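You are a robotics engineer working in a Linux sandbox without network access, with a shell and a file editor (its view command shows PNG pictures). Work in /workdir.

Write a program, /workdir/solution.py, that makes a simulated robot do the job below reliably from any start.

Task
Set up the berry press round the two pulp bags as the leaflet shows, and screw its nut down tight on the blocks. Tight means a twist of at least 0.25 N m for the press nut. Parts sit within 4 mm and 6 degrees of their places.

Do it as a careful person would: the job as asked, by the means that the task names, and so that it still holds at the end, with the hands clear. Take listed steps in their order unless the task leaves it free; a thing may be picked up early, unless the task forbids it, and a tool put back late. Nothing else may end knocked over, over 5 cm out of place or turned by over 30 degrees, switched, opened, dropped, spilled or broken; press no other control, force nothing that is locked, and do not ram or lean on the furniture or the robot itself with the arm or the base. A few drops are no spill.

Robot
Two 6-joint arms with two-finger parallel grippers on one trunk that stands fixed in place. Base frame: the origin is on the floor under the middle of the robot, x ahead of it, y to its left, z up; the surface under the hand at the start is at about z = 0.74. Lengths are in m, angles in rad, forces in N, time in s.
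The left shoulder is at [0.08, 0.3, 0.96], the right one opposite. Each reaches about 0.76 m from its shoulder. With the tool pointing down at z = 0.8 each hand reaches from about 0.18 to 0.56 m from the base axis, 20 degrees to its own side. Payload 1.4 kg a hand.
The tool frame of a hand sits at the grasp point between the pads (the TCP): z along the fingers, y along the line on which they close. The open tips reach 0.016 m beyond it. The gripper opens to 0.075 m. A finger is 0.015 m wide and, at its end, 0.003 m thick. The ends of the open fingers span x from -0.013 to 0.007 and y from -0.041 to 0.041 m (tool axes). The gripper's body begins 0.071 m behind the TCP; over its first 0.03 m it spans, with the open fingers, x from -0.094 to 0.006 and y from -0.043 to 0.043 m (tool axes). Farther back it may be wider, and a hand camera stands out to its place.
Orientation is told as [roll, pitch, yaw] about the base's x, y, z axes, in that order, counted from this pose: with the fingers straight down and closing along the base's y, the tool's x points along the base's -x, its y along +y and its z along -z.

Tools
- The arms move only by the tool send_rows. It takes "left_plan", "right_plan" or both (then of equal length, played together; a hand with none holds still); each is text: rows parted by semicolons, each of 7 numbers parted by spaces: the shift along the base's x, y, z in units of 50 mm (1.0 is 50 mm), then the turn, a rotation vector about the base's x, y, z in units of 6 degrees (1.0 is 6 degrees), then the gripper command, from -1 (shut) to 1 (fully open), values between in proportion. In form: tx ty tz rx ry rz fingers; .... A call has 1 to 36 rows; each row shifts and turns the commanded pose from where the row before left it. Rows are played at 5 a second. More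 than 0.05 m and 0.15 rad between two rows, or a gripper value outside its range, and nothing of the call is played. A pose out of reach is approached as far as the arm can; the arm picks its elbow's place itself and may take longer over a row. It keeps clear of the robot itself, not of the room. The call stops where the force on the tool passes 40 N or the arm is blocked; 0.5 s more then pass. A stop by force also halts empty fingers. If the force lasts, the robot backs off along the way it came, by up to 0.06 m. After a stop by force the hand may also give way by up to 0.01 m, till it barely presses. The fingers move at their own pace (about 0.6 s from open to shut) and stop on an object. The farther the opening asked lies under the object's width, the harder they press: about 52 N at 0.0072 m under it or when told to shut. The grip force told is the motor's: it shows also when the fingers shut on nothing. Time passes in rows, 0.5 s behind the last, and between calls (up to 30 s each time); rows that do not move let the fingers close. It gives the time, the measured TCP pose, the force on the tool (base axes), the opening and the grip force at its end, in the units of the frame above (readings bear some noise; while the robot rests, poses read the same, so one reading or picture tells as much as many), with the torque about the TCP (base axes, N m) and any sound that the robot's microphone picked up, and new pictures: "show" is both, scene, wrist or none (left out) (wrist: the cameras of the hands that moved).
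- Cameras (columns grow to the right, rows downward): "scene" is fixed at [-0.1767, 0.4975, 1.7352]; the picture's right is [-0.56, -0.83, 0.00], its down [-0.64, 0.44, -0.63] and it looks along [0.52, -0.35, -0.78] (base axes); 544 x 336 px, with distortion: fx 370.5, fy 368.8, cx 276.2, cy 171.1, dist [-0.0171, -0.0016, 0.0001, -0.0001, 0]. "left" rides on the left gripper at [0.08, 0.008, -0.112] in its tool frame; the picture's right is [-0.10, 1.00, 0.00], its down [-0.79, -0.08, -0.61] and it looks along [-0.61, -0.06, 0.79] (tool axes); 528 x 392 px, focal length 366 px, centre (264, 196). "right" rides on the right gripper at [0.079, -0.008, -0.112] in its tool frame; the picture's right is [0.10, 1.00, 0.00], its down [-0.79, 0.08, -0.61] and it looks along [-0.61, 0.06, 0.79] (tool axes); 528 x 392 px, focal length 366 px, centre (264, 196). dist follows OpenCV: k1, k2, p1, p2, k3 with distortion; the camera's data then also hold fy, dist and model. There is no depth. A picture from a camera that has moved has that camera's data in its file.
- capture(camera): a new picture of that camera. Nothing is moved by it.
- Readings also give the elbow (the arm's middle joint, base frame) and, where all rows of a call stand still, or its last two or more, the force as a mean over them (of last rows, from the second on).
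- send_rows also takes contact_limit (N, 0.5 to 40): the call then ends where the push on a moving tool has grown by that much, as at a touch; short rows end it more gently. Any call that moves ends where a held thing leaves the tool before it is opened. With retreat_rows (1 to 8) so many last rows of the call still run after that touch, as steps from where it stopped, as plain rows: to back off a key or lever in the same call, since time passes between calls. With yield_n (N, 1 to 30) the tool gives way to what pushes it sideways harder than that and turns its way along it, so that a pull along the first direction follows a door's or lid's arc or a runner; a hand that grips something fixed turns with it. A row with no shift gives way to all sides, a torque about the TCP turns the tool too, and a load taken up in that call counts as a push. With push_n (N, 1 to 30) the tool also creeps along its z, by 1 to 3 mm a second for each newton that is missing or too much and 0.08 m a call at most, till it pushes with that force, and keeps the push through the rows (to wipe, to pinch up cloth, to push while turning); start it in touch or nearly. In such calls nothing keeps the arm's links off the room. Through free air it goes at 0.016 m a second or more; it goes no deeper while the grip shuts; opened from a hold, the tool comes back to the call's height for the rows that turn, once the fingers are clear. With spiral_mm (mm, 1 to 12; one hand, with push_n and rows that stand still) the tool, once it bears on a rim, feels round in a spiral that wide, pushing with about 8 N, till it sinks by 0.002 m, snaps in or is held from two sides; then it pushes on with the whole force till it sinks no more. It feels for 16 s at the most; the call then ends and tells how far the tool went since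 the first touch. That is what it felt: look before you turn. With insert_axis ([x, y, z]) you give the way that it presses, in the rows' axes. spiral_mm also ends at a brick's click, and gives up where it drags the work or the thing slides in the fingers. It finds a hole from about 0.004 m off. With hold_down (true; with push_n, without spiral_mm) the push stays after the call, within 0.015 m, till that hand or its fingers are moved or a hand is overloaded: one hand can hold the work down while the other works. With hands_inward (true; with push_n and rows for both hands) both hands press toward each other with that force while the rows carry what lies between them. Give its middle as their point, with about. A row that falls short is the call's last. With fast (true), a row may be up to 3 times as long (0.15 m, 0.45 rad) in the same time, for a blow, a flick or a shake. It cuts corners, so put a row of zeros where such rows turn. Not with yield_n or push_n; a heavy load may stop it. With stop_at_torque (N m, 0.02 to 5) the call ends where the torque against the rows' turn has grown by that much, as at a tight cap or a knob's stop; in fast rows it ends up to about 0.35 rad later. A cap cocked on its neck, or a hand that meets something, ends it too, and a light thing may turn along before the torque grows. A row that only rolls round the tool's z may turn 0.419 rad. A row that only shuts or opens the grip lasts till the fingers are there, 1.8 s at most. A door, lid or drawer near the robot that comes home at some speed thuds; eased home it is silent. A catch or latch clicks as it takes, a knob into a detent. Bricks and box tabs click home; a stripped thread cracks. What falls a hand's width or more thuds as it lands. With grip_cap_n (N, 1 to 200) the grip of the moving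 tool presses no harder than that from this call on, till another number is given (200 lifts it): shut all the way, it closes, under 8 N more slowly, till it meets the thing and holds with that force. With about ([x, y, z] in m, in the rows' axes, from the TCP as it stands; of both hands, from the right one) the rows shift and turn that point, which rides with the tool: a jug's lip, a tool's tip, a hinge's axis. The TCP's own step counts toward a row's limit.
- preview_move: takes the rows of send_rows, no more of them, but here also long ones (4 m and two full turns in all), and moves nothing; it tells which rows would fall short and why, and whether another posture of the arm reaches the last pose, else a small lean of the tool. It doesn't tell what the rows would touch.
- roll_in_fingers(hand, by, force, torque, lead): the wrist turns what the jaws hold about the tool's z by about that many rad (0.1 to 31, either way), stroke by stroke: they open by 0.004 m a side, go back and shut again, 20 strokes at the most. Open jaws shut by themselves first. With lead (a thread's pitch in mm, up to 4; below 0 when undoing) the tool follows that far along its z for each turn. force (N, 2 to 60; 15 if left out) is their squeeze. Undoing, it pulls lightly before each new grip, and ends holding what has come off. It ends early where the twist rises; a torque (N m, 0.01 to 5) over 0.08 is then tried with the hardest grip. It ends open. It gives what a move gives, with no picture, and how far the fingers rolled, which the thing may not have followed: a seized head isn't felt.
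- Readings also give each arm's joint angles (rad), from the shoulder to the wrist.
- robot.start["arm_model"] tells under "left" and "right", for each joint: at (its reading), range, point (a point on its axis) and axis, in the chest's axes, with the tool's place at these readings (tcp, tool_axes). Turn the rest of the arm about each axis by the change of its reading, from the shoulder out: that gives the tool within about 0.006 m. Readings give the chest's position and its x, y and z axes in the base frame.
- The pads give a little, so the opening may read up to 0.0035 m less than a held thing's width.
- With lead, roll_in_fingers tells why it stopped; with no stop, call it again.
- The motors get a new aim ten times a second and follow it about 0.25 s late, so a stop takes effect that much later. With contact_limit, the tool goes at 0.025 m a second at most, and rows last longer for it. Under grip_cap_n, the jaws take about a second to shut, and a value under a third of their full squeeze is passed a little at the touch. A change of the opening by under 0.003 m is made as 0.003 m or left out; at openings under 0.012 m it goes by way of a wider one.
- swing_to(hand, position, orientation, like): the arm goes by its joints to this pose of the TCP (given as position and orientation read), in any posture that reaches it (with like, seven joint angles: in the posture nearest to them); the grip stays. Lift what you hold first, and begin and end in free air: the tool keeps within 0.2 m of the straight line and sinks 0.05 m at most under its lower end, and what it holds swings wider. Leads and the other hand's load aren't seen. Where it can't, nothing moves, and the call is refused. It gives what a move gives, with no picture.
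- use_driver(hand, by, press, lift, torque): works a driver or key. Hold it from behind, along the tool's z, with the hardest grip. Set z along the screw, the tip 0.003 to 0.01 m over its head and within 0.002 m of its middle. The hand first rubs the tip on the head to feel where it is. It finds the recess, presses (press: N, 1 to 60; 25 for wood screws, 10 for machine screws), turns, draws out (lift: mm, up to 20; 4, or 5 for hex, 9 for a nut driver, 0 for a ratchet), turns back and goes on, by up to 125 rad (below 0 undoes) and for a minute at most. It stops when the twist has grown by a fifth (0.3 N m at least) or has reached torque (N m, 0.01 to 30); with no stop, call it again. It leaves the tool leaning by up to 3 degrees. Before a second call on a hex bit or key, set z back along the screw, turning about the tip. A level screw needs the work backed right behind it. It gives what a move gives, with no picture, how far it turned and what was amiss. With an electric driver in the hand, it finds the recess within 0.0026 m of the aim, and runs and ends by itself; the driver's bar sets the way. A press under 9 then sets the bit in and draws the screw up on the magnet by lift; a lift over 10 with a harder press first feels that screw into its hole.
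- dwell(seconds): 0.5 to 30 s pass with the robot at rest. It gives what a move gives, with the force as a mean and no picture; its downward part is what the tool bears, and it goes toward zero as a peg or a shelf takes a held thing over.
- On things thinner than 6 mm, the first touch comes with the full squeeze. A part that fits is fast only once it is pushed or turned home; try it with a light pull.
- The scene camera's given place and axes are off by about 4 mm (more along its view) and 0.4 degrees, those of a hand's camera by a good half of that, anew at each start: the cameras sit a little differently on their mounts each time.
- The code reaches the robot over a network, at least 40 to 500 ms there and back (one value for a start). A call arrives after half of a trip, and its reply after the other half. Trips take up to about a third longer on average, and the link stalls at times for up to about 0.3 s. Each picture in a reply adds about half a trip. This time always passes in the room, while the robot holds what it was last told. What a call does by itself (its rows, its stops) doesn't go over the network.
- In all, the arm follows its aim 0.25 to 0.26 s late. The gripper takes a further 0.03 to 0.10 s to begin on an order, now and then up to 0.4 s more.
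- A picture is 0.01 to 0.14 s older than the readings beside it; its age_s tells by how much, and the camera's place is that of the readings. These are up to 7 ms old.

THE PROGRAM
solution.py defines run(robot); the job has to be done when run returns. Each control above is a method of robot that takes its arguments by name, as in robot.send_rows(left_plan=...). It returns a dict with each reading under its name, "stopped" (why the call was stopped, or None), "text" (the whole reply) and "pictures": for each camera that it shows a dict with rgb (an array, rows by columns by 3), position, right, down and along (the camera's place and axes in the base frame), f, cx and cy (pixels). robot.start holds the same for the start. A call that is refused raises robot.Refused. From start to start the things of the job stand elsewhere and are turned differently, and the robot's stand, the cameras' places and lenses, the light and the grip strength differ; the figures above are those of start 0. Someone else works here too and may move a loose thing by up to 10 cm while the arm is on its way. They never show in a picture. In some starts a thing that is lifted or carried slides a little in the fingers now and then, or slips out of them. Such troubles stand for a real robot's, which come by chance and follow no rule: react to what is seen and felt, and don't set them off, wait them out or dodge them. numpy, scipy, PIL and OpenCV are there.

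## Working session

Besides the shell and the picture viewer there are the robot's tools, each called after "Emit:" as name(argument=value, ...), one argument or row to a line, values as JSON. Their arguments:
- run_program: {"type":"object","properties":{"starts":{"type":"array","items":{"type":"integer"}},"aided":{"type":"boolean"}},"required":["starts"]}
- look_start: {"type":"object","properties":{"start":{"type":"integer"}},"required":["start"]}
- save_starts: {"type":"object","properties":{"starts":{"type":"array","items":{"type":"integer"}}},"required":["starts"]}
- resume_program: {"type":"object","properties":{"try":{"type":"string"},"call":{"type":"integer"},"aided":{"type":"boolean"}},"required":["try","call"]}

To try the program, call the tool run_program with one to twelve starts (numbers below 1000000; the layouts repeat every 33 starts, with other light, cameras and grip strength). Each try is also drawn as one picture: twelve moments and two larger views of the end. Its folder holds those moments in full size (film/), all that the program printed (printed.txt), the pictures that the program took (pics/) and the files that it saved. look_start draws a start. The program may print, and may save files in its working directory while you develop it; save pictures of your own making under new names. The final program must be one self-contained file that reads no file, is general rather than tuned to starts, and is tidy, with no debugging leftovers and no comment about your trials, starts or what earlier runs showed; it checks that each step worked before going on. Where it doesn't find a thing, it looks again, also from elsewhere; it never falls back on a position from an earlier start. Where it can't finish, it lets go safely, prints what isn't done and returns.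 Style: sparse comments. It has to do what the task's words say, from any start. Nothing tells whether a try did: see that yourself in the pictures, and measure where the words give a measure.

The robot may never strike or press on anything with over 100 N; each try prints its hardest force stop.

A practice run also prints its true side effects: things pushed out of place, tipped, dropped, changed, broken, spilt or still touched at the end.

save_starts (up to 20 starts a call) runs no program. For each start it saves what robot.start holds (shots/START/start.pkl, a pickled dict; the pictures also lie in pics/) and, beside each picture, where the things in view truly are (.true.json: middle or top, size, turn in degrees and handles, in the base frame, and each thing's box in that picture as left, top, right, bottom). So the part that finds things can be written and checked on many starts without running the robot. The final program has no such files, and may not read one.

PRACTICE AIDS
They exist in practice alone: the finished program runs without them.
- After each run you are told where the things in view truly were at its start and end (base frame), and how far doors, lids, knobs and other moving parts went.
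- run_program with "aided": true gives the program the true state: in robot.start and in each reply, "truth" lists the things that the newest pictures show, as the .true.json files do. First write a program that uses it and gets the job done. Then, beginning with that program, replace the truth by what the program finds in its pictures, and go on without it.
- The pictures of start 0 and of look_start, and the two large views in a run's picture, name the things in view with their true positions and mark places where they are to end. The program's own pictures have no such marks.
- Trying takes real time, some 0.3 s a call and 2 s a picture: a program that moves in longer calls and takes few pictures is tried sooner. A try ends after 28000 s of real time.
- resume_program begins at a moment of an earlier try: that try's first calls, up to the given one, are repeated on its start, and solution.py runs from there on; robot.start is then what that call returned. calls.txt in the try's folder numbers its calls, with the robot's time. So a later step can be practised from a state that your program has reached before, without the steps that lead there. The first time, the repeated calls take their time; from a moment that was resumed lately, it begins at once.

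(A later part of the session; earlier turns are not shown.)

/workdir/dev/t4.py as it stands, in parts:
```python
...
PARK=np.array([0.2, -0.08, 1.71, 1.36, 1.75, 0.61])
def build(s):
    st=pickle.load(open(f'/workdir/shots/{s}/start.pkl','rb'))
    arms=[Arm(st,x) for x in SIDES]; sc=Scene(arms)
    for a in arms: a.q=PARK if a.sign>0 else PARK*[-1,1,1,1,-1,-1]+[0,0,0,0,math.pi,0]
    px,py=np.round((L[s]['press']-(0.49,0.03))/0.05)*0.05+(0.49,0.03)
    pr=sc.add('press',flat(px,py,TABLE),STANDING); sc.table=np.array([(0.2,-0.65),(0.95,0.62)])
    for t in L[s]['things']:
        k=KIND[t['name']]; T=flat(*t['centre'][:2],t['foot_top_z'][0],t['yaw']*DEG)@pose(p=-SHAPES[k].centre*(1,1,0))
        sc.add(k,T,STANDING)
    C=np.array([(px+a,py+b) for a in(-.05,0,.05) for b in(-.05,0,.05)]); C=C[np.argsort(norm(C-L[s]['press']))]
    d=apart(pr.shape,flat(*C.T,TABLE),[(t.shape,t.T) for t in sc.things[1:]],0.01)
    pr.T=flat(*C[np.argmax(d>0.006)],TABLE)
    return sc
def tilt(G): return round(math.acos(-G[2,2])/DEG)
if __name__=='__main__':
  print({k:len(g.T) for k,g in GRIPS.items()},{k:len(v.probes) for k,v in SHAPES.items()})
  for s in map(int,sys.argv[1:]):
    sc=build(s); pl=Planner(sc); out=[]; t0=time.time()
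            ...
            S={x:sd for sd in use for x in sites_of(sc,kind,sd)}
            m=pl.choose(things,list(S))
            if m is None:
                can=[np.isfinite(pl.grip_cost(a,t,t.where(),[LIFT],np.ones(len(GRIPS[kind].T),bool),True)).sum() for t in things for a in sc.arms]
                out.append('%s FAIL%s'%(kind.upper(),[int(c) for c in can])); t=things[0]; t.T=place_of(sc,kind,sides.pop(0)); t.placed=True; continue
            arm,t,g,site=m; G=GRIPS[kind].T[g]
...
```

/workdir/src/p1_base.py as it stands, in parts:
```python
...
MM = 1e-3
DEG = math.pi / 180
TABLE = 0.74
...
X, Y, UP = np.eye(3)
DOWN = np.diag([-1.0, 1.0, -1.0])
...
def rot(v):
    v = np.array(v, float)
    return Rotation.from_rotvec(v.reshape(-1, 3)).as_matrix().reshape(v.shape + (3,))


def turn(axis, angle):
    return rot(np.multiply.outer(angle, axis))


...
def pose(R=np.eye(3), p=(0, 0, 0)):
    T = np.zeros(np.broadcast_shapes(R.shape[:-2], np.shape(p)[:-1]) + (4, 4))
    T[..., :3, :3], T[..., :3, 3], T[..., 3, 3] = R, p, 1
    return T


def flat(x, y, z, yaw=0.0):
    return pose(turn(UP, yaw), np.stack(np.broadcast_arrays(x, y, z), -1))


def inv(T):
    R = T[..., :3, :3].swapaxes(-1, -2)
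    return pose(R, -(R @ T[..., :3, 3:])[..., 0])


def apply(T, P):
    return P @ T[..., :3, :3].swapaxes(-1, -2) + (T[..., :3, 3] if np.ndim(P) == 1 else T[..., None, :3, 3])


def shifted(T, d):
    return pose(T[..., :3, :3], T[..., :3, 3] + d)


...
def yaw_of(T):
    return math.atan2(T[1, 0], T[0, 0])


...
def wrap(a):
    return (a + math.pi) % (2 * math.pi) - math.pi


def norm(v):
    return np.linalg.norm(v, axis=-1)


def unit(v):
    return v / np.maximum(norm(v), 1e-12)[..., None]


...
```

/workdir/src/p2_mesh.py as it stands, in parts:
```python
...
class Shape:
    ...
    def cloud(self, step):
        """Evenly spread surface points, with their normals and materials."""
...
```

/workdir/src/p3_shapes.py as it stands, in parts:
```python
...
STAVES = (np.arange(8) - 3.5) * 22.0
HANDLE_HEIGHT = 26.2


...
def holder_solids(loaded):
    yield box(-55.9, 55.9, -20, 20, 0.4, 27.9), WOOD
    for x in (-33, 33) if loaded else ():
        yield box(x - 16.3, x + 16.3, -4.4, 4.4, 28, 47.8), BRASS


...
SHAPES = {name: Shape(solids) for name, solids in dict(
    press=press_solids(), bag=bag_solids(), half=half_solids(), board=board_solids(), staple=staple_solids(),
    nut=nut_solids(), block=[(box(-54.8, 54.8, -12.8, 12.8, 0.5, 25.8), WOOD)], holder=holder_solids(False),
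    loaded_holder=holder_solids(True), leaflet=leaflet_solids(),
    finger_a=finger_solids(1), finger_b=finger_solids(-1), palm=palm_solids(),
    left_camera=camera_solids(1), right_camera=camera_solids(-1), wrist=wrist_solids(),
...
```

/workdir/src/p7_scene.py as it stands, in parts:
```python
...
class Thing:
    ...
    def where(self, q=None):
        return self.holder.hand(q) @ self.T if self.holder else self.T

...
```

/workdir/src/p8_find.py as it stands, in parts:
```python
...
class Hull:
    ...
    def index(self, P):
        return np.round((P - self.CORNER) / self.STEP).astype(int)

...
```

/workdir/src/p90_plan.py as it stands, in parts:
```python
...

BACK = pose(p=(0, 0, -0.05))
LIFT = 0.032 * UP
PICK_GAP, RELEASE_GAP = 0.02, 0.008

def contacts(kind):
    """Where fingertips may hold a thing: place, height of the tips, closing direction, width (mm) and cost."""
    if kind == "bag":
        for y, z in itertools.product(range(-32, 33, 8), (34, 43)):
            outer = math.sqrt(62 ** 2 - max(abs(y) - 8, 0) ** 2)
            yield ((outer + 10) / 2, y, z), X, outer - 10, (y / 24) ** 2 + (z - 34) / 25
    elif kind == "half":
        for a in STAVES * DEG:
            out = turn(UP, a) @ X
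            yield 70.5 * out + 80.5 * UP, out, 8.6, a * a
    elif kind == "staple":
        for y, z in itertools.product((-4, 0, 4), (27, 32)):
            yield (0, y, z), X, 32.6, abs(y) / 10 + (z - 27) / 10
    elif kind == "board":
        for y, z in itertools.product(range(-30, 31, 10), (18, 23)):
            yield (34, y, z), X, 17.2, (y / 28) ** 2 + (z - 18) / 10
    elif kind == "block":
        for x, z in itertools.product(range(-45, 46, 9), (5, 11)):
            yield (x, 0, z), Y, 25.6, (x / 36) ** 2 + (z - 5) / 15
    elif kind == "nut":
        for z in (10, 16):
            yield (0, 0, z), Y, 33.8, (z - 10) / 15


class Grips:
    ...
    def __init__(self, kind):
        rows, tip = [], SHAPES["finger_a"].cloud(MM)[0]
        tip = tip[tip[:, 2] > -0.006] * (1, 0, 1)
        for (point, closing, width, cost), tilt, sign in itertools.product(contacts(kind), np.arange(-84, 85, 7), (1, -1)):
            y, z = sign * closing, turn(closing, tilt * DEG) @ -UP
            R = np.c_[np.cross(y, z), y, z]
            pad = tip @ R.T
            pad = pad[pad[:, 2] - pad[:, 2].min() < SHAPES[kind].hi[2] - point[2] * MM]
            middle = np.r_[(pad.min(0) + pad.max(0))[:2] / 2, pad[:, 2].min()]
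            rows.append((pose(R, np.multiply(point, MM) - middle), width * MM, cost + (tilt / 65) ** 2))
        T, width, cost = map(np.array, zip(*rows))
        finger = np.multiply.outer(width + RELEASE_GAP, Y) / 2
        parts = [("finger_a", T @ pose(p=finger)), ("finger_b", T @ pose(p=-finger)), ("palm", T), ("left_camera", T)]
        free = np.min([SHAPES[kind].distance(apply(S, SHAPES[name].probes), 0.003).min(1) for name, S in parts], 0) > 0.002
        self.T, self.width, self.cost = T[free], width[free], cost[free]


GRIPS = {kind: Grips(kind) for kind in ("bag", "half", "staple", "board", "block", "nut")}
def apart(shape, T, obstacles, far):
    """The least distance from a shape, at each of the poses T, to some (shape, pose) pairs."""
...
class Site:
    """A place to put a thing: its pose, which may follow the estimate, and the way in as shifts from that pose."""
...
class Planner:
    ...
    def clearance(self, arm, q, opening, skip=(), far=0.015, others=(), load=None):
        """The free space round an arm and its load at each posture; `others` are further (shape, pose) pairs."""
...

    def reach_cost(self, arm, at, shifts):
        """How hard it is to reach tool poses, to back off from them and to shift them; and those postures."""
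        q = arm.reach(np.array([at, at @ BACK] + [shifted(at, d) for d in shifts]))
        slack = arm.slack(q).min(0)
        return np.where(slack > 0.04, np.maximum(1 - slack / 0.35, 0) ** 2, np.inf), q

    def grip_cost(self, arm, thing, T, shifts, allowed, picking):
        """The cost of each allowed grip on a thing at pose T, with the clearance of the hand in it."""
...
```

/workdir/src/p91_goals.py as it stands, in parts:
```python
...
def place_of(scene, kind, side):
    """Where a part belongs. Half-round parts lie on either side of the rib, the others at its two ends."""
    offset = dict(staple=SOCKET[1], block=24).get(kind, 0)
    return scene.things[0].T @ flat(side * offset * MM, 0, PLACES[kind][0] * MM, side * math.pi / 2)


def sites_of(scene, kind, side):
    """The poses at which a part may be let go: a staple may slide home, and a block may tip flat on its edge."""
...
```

```bash
cd /workdir; cat > dev/t5.py <<'E'
from t4 import *
def why(pl,arm,q,opening,skip):
    bodies=arm.bodies(q[None],np.array([opening])); out=[]
    names=['fa','fb','palm','cam','wrist','fore']
    for k,(shape,T) in enumerate(bodies[:6]):
        obs=[(t.kind,(t.shape,t.where())) for t in pl.scene.things if t not in skip]+[('shelf',(SHAPES['shelf'],pose()))]
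        obs+=[] if k in(4,5) else [('upper',bodies[6])] if k==2 else [('fore',bodies[5]),('upper',bodies[6])]
        for n,o in obs:
            d=apart(shape,T,[o],0.015)[0]
            if d<0.008: out.append('%s-%s %.0f'%(names[k],n,d*1e3))
        z=apply(T,shape.probes)[...,2].min()-TABLE
        if z<0.005: out.append('%s-table %.0f'%(names[k],z*1e3))
    return out
def setup(s,kind):
    sc=build(s); pl=Planner(sc)
    for k in PLACES:
        if k==kind: break
        for t,sd in zip(sc.of(k),(1,-1)): t.T=place_of(sc,k,sd)
    return sc,pl
if __name__=='__main__':
  for s,kind in((7,'staple'),(1,'staple'),(1,'board')):
    sc,pl=setup(s,kind); g=GRIPS[kind]; t=sc.of(kind)[0]; arm=sc.arms[1]
    site=sites_of(sc,kind,1)[0]; every=np.ones(len(g.T),bool)
    c,q=pl.reach_cost(arm,site.where()@g.T,site.entry); put=pl.grip_cost(arm,t,site.where(),site.entry,every,False)
    print(s,kind,'put tilts',sorted(set(int(tilt(G)) for G in g.T[np.isfinite(put)])))
    if kind=='board':
        for i in np.flatnonzero(np.isfinite(c)&(abs(g.T[:,1,3])<0.3))[np.argsort(g.cost[np.isfinite(c)])][:12]: print(tilt(g.T[i]),g.T[i,:3,3]*1e3,why(pl,arm,q[0,i],g.width[i]+.008,[t]))
        continue
    for t in sc.of(kind):
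      for i in np.flatnonzero(np.isfinite(put))[:3]:
        for yaw in (0,math.pi):
          c,q=pl.reach_cost(arm,t.T@flat(0,0,0,yaw)@g.T[i:i+1],[LIFT])
          if abs(q[0,0,5])<2: print(t.T[:3,3],tilt(g.T[i]),q[0,0],q[1,0],c,why(pl,arm,q[0,0],g.width[i]+.02,[t]),why(pl,arm,q[1,0],g.width[i]+.02,[t]))
E
cd dev; python3 t5.py
```

```text
7 staple put tilts [21, 28, 35, 42, 49]
[ 0.228 -0.287  0.744] 49 [ 0.412 -0.622  3.291 -0.279  2.026  0.439] [ 0.818 -1.301  3.129  0.777  2.273  0.827] [inf] ['fa-holder 3', 'fb-holder 5', 'fb-shelf 3', 'palm-shelf 0', 'palm-upper 1', 'cam-shelf 1'] ['fa-shelf 2', 'fb-shelf 1', 'palm-shelf 2', 'palm-upper 0', 'cam-shelf 1']
[ 0.228 -0.287  0.744] 42 [ 0.3   -0.562  3.191 -0.153  1.903  0.394] [ 0.535 -1.154  3.072  0.639  2.041  0.6  ] [inf] ['fa-holder 3', 'fb-holder 5', 'fb-shelf 8', 'palm-shelf 3', 'palm-upper 1', 'cam-shelf 1'] ['fa-shelf 1', 'fb-shelf 1', 'palm-shelf 1', 'palm-upper 1', 'cam-shelf 2']
[ 0.228 -0.287  0.744] 35 [ 0.22  -0.467  3.091 -0.049  1.812  0.359] [ 0.355 -0.942  2.995  0.554  1.883  0.478] [inf] ['fa-holder 3', 'fb-holder 5', 'palm-shelf 7', 'palm-upper 7', 'cam-shelf 1'] ['fa-shelf 0', 'fb-shelf 1', 'palm-shelf 2', 'palm-upper 1', 'cam-shelf 1']
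[ 0.242 -0.222  0.744] 49 [ 0.832 -0.123  3.065 -0.327  2.28   0.843] [ 1.113 -0.445  2.967  0.344  2.391  1.202] [inf] ['fa-holder 5', 'fb-holder 3', 'palm-shelf 3', 'cam-shelf 1'] ['fa-shelf 1', 'fb-shelf 1', 'palm-shelf 1', 'cam-shelf 1']
[ 0.242 -0.222  0.744] 42 [ 0.719 -0.179  2.999 -0.173  2.136  0.782] [ 0.934 -0.507  2.921  0.371  2.226  1.021] [0.709] ['fa-holder 5', 'fb-holder 3', 'cam-shelf 0'] ['fa-shelf 2', 'fb-shelf 1', 'palm-shelf 1', 'cam-shelf 2']
[ 0.242 -0.222  0.744] 35 [ 0.622 -0.18   2.924 -0.043  2.008  0.732] [ 0.777 -0.491  2.856  0.408  2.07   0.892] [0.395] ['fa-holder 5', 'fb-holder 3', 'cam-shelf 0'] ['fb-shelf 2', 'palm-shelf 3', 'cam-shelf 1']
1 staple put tilts [35, 42, 49]
[ 0.305 -0.19   0.744] 49 [ 0.666  0.129  2.888 -0.574  2.114  0.552] [ 0.823 -0.215  2.911 -0.169  2.209  0.701] [0.35] ['fa-holder 3', 'fb-holder 5'] ['cam-shelf 1']
[ 0.305 -0.19   0.744] 42 [ 0.604  0.085  2.797 -0.347  2.012  0.552] [ 0.722 -0.222  2.809 -0.001  2.077  0.663] [0.089] ['fa-holder 3', 'fb-holder 5', 'cam-shelf 2'] ['cam-shelf 2']
[ 0.305 -0.19   0.744] 35 [ 0.55   0.085  2.701 -0.157  1.919  0.545] [ 0.636 -0.186  2.7    0.144  1.96   0.626] [0.] ['fa-holder 3', 'fb-holder 5', 'cam-shelf 1'] ['cam-shelf 1']
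[ 0.31  -0.124  0.744] 49 [ 0.87   0.251  2.658 -0.353  2.236  0.75 ] [ 1.01   0.033  2.669 -0.043  2.307  0.908] [0.] ['fa-holder 5', 'fb-holder 3'] ['cam-shelf 2']
[ 0.31  -0.124  0.744] 42 [ 0.81   0.227  2.582 -0.179  2.121  0.749] [0.922 0.013 2.588 0.093 2.173 0.868] [0.] ['fa-holder 5', 'fb-holder 3', 'cam-shelf 1'] ['cam-shelf 1']
[ 0.31  -0.124  0.744] 35 [ 0.754  0.229  2.5   -0.023  2.013  0.742] [0.841 0.026 2.498 0.221 2.048 0.831] [0.] ['fa-holder 5', 'fb-holder 3', 'cam-shelf 1'] ['cam-shelf 2']
1 board put tilts [28, 35, 42, 49, 56, 63, 70, 77]
28 [34.     2.369 35.618] ['fb-press 0']
21 [34.    12.913 35.593] ['fb-press 1']
35 [34.     1.834 35.38 ] ['fb-press 1']
28 [34.    -7.631 35.618] ['fb-press 1']
28 [34.    12.369 35.618] ['fb-press 1']
35 [34.    11.834 35.38 ] ['fb-press 1']
35 [34.    -8.166 35.38 ] ['fb-press 1']
42 [34.     1.677 34.883] ['fb-press 1']
42 [34.    11.677 34.883] ['fb-press 1']
42 [34.    -8.323 34.883] ['fb-press 1']
49 [34.     2.296 34.135] ['fb-press 1']
21 [34.    22.913 35.593] ['fa-half 8', 'fb-press 2']
```

```bash
cd /workdir; python3 - <<'E'
p='src/p1_base.py'; s=open(p).read()
s=s.replace('''    return rot(np.multiply.outer(angle, axis))
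''','''    K = np.cross(np.eye(3), axis)
    return np.eye(3) + np.multiply.outer(np.sin(angle), K) + np.multiply.outer(1 - np.cos(angle), K @ K)
''')
open(p,'w').write(s)
p='src/p90_plan.py'; s=open(p).read()
s=s.replace('''BACK = pose(p=(0, 0, -0.05))
LIFT = 0.032 * UP
''','''LIFT = 0.042 * UP
TIP = np.array([0.002, 0, 0.014])
''')
s=s.replace("(y / 28) ** 2 + (z - 18) / 10","(y / 45) ** 2 + (z - 18) / 10").replace("(x / 36) ** 2","(x / 45) ** 2").replace("(tilt / 65) ** 2","(tilt / 50) ** 2")
a=s.index('    def reach_cost(')
s=s[:a]+'''    def reach_cost(self, arm, at, shifts=()):
        """How hard it is to reach tool poses, to rise from them and to shift them; and those postures."""
        q = arm.reach(np.array([shifted(at, d) for d in (0 * LIFT, LIFT, *shifts)]))
        slack = arm.slack(q).min(0)
        return np.where(slack > 0.04, np.maximum(1 - slack / 0.35, 0) ** 2, np.inf), q

    def tightness(self, arm, postures, opening, skip=()):
        """The cost of the least clearance in each column of postures."""
        least = np.full(postures.shape[1], 0.015)
        for q in postures:
            live = least > 0.003
            if live.any():
                least[live] = np.minimum(least[live], self.clearance(arm, q[live], np.broadcast_to(opening, len(q))[live], skip))
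        return np.where(least > 0.003, 2.5 * (1 - least / 0.015) ** 2, np.inf)

    def grip_cost(self, arm, thing, site=None, at=None, among=slice(None)):
        """The cost of each grip for putting a thing at a site, or else for picking it up (were it `at` another pose)."""
        grips = GRIPS[thing.kind]
        T = site.where() if site else thing.where() if at is None else at
        reach, q = self.reach_cost(arm, T @ grips.T[among], site.entry if site else ())
        ok = np.isfinite(reach)
        opening = np.minimum(grips.width[among][ok] + (RELEASE_GAP if site else PICK_GAP), WIDEST)
        reach[ok] += self.tightness(arm, np.concatenate([q, (q[:1] + q[1:2]) / 2])[:, ok], opening, [thing])
        cost = np.full(len(grips.T), np.inf)
        cost[among] = reach + (site.cost if site else grips.cost[among])
        return cost

    def on_table(self, shape, T):
        (near, right), (back, left) = self.scene.table + [[0.015], [-0.015]]
        P = apply(T, shape.probes[::4])[..., :2]
        return ((P.min(-2) > (near, right)) & (P.max(-2) < (back, left))).all(-1)

    def spots(self, thing):
        """Free places on the table where a thing could be put down for a new grip."""
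        x, y, yaw = self.rng.uniform((0.24, -0.45, 0), (0.52, 0.45, 2 * math.pi), (1500, 3)).T
        T = flat(x, y, TABLE, yaw) @ pose(p=-thing.shape.centre * (1, 1, 0))
        T = T[self.on_table(thing.shape, T)]
        T = T[apart(thing.shape, T, self.obstacles([thing]), 0.016) > 0.015][:500]
        return [Site(lambda S=S: S, [LIFT]) for S in T]

    def choose(self, things, sites, stands=None):
        """The next move toward one of the sites: arm, thing, grip and site, which may be a stop on the way."""
        arms = self.scene.arms
        picks = {(arm, t): self.grip_cost(arm, t) for arm in arms for t in things}
        puts = {(arm, s): self.grip_cost(arm, things[0], s) for arm in arms for s in sites}
        moves = [(picks[arm, t] + puts[arm, s], arm, t, s) for arm in arms for t in things for s in sites]
        cost, arm, thing, site = min(moves, key=lambda move: move[0].min())
        best = cost.min(), (arm, thing, int(cost.argmin()), site)
        onward = {arm: np.min([puts[arm, s] for s in sites], 0) + GRIPS[thing.kind].cost for arm in arms}
        if best[0] > min(c.min() for c in onward.values()) + 3:
            for t in things:
                stop = self.stopover(t, self.spots(t) if stands is None else stands, {a: picks[a, t] for a in arms}, onward)
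                best = min(best, stop, key=lambda option: option[0])
        return best[1] if np.isfinite(best[0]) else None

    def stopover(self, thing, spots, inward, onward):
        """The cheapest spot where a grip that can take the thing now gives way to one that can put it in its place."""
        grips, poses, stages = GRIPS[thing.kind], np.array([s.where() for s in spots]), []
        for costs in (inward, onward):
            stage = {}
            for arm, cost in costs.items():
                among = np.argsort(cost)[:min(np.isfinite(cost).sum(), 40)]
                if len(among) and spots:
                    stage[arm] = among, cost[among] + self.reach_cost(arm, poses[:, None] @ grips.T[among])[0]
            if not stage:
                return np.inf, None
            stages.append(stage)
        way = 2 * norm(apply(poses, thing.shape.centre) - thing.middle()) + 1.5
        rough = way + sum(np.min([cost.min(1) for _, cost in stage.values()], 0) for stage in stages)
        best = np.inf, None
        for k in np.argsort(rough)[:30]:
            if rough[k] >= best[0] - 0.3:
                break
            first = {a: inward[a] + self.grip_cost(a, thing, spots[k], None, among) for a, (among, _) in stages[0].items()}
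            second = [onward[a] - grips.cost + self.grip_cost(a, thing, None, poses[k], among) for a, (among, _) in stages[1].items()]
            arm = min(first, key=lambda a: first[a].min())
            total = first[arm].min() + np.min(second) + way[k]
            if total < best[0]:
                best = total, (arm, thing, int(first[arm].argmin()), spots[k])
        return best

    def pokes(self, arm, points):
        """Tool poses that put the shut fingertips on some points, for a range of hand attitudes (points by attitudes)."""
        heading = math.atan2(*(points.mean(0) - arm.foot)[1::-1])
        swing, pitch, roll = (a.ravel() * DEG for a in np.meshgrid((-25, 0, 25), np.arange(0, 81, 8), np.arange(-90, 91, 45)))
        R = turn(UP, heading + swing) @ turn(Y, -pitch) @ turn(UP, roll) @ DOWN
        return pose(R, points[:, None] - R @ TIP)

    def shoves(self, thing):
        """Pushes low on a thing's side, each as the poses that it would slide through and the fingertip's path."""
        T, middle = thing.where(), thing.middle()
        P, N, _ = thing.shape.cloud(0.01)
        P, N = apply(T, P), N @ T[:3, :3].T
        side = (np.abs(N[:, 2]) < 0.4) & (np.abs(P[:, 2] - TABLE - 0.015) < 0.005)
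        for (p, n), slant, angle in itertools.product(zip(P[side], unit(N[side] * (1, 1, 0))), (-20, 0, 20), (25, 40, 55)):
            push = turn(UP, slant * DEG) @ -n
            lever = np.cross(p - middle, push)[2]
            if abs(lever) > 0.015:
                pivot = pose(p=middle + np.cross(UP, push) * (0.55 * thing.shape.radius) ** 2 / lever)
                M = pivot @ flat(0, 0, 0, np.linspace(0, math.copysign(angle * DEG, lever), 6)) @ inv(pivot)
                yield M @ T, apply(M, p + 0.003 * n), M[:, :3, :3] @ n

    def shove(self, thing):
        """A push that turns a thing so that it can be gripped: the arm, its tool poses and the thing's likely pose."""
        grips, arms, options = GRIPS[thing.kind], self.scene.arms, list(self.shoves(thing))
        if not options:
            return None
        among = np.argsort(grips.cost * self.rng.random(len(grips.T)))[:100]
        ends = np.array([slide[-2:] for slide, _, _ in options])[:, :, None] @ grips.T[among]
        rough = np.min([(self.reach_cost(arm, ends)[0] + grips.cost[among]).min(2) for arm in arms], 0).clip(0, 6).mean(1)
        rough += [12 * norm(path[-1] - path[0]) for _, path, _ in options]
        obstacles, best, tried = self.obstacles([thing]), (np.inf, None), 0
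        least = min(apart(thing.shape, thing.where()[None], obstacles, 0.01)[0] - 0.001, 0.008)
        for k in np.argsort(rough):
            slide, path, outward = options[k]
            if rough[k] >= min(best[0] - 0.3, 6.5) or tried > 40:
                break
            if apart(thing.shape, slide, obstacles, 0.01).min() < least or not self.on_table(thing.shape, slide[-1]):
                continue
            path = np.vstack([path[0] + 0.012 * outward[0], path, path[-1] + 0.012 * outward[-1]])
            for arm in arms:
                tools = self.pokes(arm, path)
                cost, q = self.reach_cost(arm, tools)
                cost = cost.max(0)
                for i, T in ((0, slide[0]), (-1, slide[-1])):
                    ok = np.flatnonzero(np.isfinite(cost))
                    near = [apart(shape, S, [(thing.shape, T)], 0.01) for shape, S in arm.bodies(q[0, i, ok], 0 * cost[ok])[:4]]
                    cost[ok[np.min(near, 0) < 0.007]] = np.inf
                ok = np.isfinite(cost)
                if ok.any():
                    tried += 1
                    cost[ok] += self.tightness(arm, q[(0, 0, 0, 1, 1), (0, 3, -2, 0, -1)][:, ok], 0.0, [thing])
                    after = min(self.grip_cost(a, thing, None, slide[-1]).min() for a in arms)
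                    total = cost.min() + max(rough[k], min(after, 6))
                    best = min(best, (total, (arm, tools[:, cost.argmin()], slide[-1])), key=lambda option: option[0])
        return best[1]
'''
open(p,'w').write(s)
p='src/p91_goals.py'; s=open(p).read()
s+='''

def stands_of(scene):
    """Where a staple can be stood for a new grip: in the near sockets, or in an empty seat of its holder."""
    stands = [Site(s.where, s.entry, None, s.cost) for s in sites_of(scene, "staple", -1)[:2]]
    for holder, x, yaw in itertools.product(scene.of("holder"), SEATS, (0, math.pi)):
        stands.append(Site(lambda h=holder, T=flat(x * MM, 0, 0.009, yaw): h.T @ T, [0.035 * UP, 0.023 * UP]))
    return [s for s in stands if all(norm(t.where()[:3, 3] - s.where()[:3, 3]) > 0.02 for t in scene.of("staple"))]
'''
open(p,'w').write(s)
p='src/p3_shapes.py'; s=open(p).read()
s=s.replace("HANDLE_HEIGHT = 26.2\n","SEATS = (-33, 33)\nHANDLE_HEIGHT = 26.2\n").replace("for x in (-33, 33) if loaded","for x in SEATS if loaded")
open(p,'w').write(s)
p='dev/t4.py'; s=open(p).read()
s=s.replace('''            m=pl.choose(things,list(S))
            if m is None:
                can=[np.isfinite(pl.grip_cost(a,t,t.where(),[LIFT],np.ones(len(GRIPS[kind].T),bool),True)).sum() for t in things for a in sc.arms]
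''','''            m=pl.choose(things,list(S),stands_of(sc) if kind=='staple' else None)
            if m is None and kind!='staple' and out[-1:]!=['x']:
                t1=time.time(); r=pl.shove(things[0])
                if r: out.append('SHOVE%s(%d,%.0fmm,tilt%d,%.0fs)'%(r[0].side[0],wrap(yaw_of(r[2])-yaw_of(things[0].T))/DEG,norm(r[1][-1,:3,3]-r[1][0,:3,3])*1e3,tilt(r[1][0]),time.time()-t1)); things[0].T=r[2]
                if r and len(out)<25: continue
            if m is None:
                can=[np.isfinite(pl.grip_cost(a,t)).sum() for t in things for a in sc.arms]
''')
s=s.replace('''    pr.T=flat(*C[np.argmax(d>0.006)],TABLE)
''','''    pr.T=flat(*KNOWN.get(s,C[np.argmax(d>0.006)]),TABLE)
''').replace("def build(s):","KNOWN={0:(.49,.03),4:(.49,-.07),2:(.59,-.02),32:(.54,.13),7:(.44,-.07),11:(.54,.03),12:(.49,-.12),20:(.49,.03),26:(.54,-.07)}\ndef build(s):")
s=s.replace("  print({k:len(g.T) for k,g in GRIPS.items()},{k:len(v.probes) for k,v in SHAPES.items()})\n","")
open(p,'w').write(s)
E
cd dev; (python3 t4.py $(seq 0 2 32) > /tmp/a.txt & python3 t4.py $(seq 1 2 31) > /tmp/b.txt; wait); sort -n /tmp/a.txt /tmp/b.txt
```

```text
0 [0.49 0.03] bag~R35 bagR49 bag~L21 bagR49 halL14 halR21 staL35 staR14 boaL42 boa~L0 boaR42 bloL35 bloR28 17s
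1 [ 0.49 -0.02] bagL49 bagR49 halL14 halR49 sta~R14 staR42 staR14 boaL56 boa~L0 boaR42 bloR21 bloR28 14s
2 [ 0.59 -0.02] bagR49 bag~L28 bagR49 halL35 hal~R49 halR35 sta+2.0R56 staR28 boaL56 boaL56 blo+3.7R21 bloR42 10s
3 [0.49 0.03] bagR49 bagL42 halL14 halR21 sta~L7 staL35 staR14 boaL42 boaL42 bloR42 bloR28 13s
4 [ 0.49 -0.07] bagR49 bag~L21 bagR49 halL28 halR28 staR35 staR14 boaL56 boa~L0 boaR42 bloR21 bloR14 15s
5 [ 0.49 -0.07] bagL49 bag~R28 bagL49 halL21 hal~R28 halR14 sta~R0 staR35 staR0 boaR56 boaL49 bloR21 bloR21 16s
6 [0.49 0.03] bagR49 bag~L14 bagL49 halL14 halR35 staL35 staL7 boaL42 boa~L0 boaL56 bloR42 bloR28 16s
7 [ 0.44 -0.07] bagR49 bag~L0 bagL49 halR7 halL14 sta~R0 staR28 staR0 boaR42 boa~L7 boaL56 bloR14 bloR14 19s
8 [ 0.49 -0.02] bagR49 bag~L7 bagL49 halL14 hal~R14 halR14 sta~R7 staR42 staR7 boaR56 boaR56 bloR21 bloR28 17s
9 [0.49 0.03] bagL49 bagL42 halL28 halR35 sta~L7 staL35 staR7 boaR56 boa~L0 boaR56 bloL35 bloR28 14s
10 [ 0.49 -0.02] SHOVEr(-24,42mm,tilt40,13s) SHOVEr(-24,47mm,tilt40,7s) bag~R35 bagR49 BAG FAIL[0, 0] halR14 halL7 staR42 staple none boaR56 boaL42 bloR28 bloR28 54s
11 [0.54 0.03] bagL49 bag~R14 bagL49 halR28 halL21 staL49 staL14 boaL56 boa~L0 boaL42 bloR42 SHOVEr(24,32mm,tilt64,5s) SHOVEr(-24,31mm,tilt64,5s) BLOCK FAIL[0, 0] 34s
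12 [ 0.49 -0.12] bagL49 SHOVEr(-24,38mm,tilt48,1s) bagR49 halR7 halL35 sta~R7 staR28 staR0 boaR56 boa~L0 boaR56 bloR21 bloR14 14s
13 [0.49 0.03] bagL49 bag~R0 bagR49 halL14 halR21 staL35 staR14 boaL42 boaL42 bloR42 SHOVEr(24,30mm,tilt56,9s) bloR42 28s
14 [ 0.49 -0.02] bagL49 bag~R42 bagL49 halR14 halL21 staR42 staR14 boaL56 boaL49 bloR35 bloR28 13s
15 [ 0.54 -0.07] bagL49 bag~R0 bagL49 halR28 halL35 sta~R7 staR42 staR7 boaR56 boa~L0 boaR56 bloR35 bloR35 14s
16 [0.49 0.03] bagR49 bag~L14 bagL42 halL21 halR35 staL35 staR14 boaR56 boa~L7 boaL56 bloL35 bloR28 15s
17 [ 0.49 -0.02] bagR49 bagR49 halR28 halL35 staR42 staR14 boaR56 boa~L0 boaL56 bloR21 bloR28 13s
18 [ 0.49 -0.07] bagL49 bagR49 halR21 halL35 sta~R7 staR35 staR7 boaR56 boa~L0 boaR56 bloR21 bloR35 15s
19 [ 0.54 -0.02] bagR49 bagL49 halR21 halL28 staR49 staR14 boaL56 boaL42 blo+2.4R28 bloR21 12s
20 [0.49 0.03] bagL49 bagR49 halL14 hal~R42 halR21 sta~L7 staL35 staR14 boaL42 boa~L0 boaL42 bloR42 bloR28 16s
21 [ 0.54 -0.02] bagL49 bagR49 halL28 halR28 sta~R14 staR49 staR14 boaL56 boa~L0 boaR56 bloR56 SHOVEr(54,89mm,tilt56,3s) bloR56 20s
22 [ 0.49 -0.02] bagL49 BAG FAIL[0, 0] halR14 halL14 sta~R7 staR42 staR7 boaL42 boa~L0 boaR56 bloR21 bloR28 48s
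23 [ 0.54 -0.02] bagL49 bagL49 halL28 hal~R21 halR21 staR49 staple none boaL42 boa~L0 boaR56 bloR56 bloR21 14s
24 [0.49 0.03] bagL49 bag~R28 bagR49 halL14 halR21 sta~L7 staL35 staR7 boaR56 boa~L0 boaL42 bloL21 bloR28 17s
25 [ 0.44 -0.07] bagR49 bagL49 halL14 halR21 sta~R7 staR28 staR7 boaL56 boa~L0 boaL28 bloR14 bloR14 17s
26 [ 0.54 -0.07] bagR42 SHOVEr(-40,58mm,tilt48,8s) bagR49 halR14 halL49 staR42 staR14 boaL56 boa~L0 boaR56 bloR56 bloR35 22s
27 [0.54 0.03] bagR49 SHOVEr(54,87mm,tilt56,7s) SHOVEr(24,49mm,tilt56,10s) SHOVEr(-24,38mm,tilt64,7s) BAG FAIL[0, 0] halL21 hal~R35 halR28 staL49 staL14 boaL56 boaL56 bloR42 bloR42 46s
28 [ 0.49 -0.07] bagL49 bagR49 halR14 halL21 sta~R7 staR35 staR7 boaL42 boa~L0 boaR56 bloR21 bloR21 14s
29 [ 0.54 -0.02] bagL49 bagR49 halR21 halL35 staR49 staR14 boaL56 boa~L0 boaR56 bloR56 bloR21 12s
30 [0.54 0.03] bagL49 bagR49 halL21 halR49 staL49 staL14 boaL42 boa~L14 boaL56 bloR42 bloR42 13s
31 [ 0.54 -0.07] bagL49 bag~R21 bagL49 halR14 halL35 staR42 staR14 boaR56 boaL56 bloR35 bloR35 12s
32 [0.54 0.13] bagR49 bagL49 halL35 halR56 staL35 staL28 boaL56 boaL56 blo+2.4L35 bloL42 10s
```

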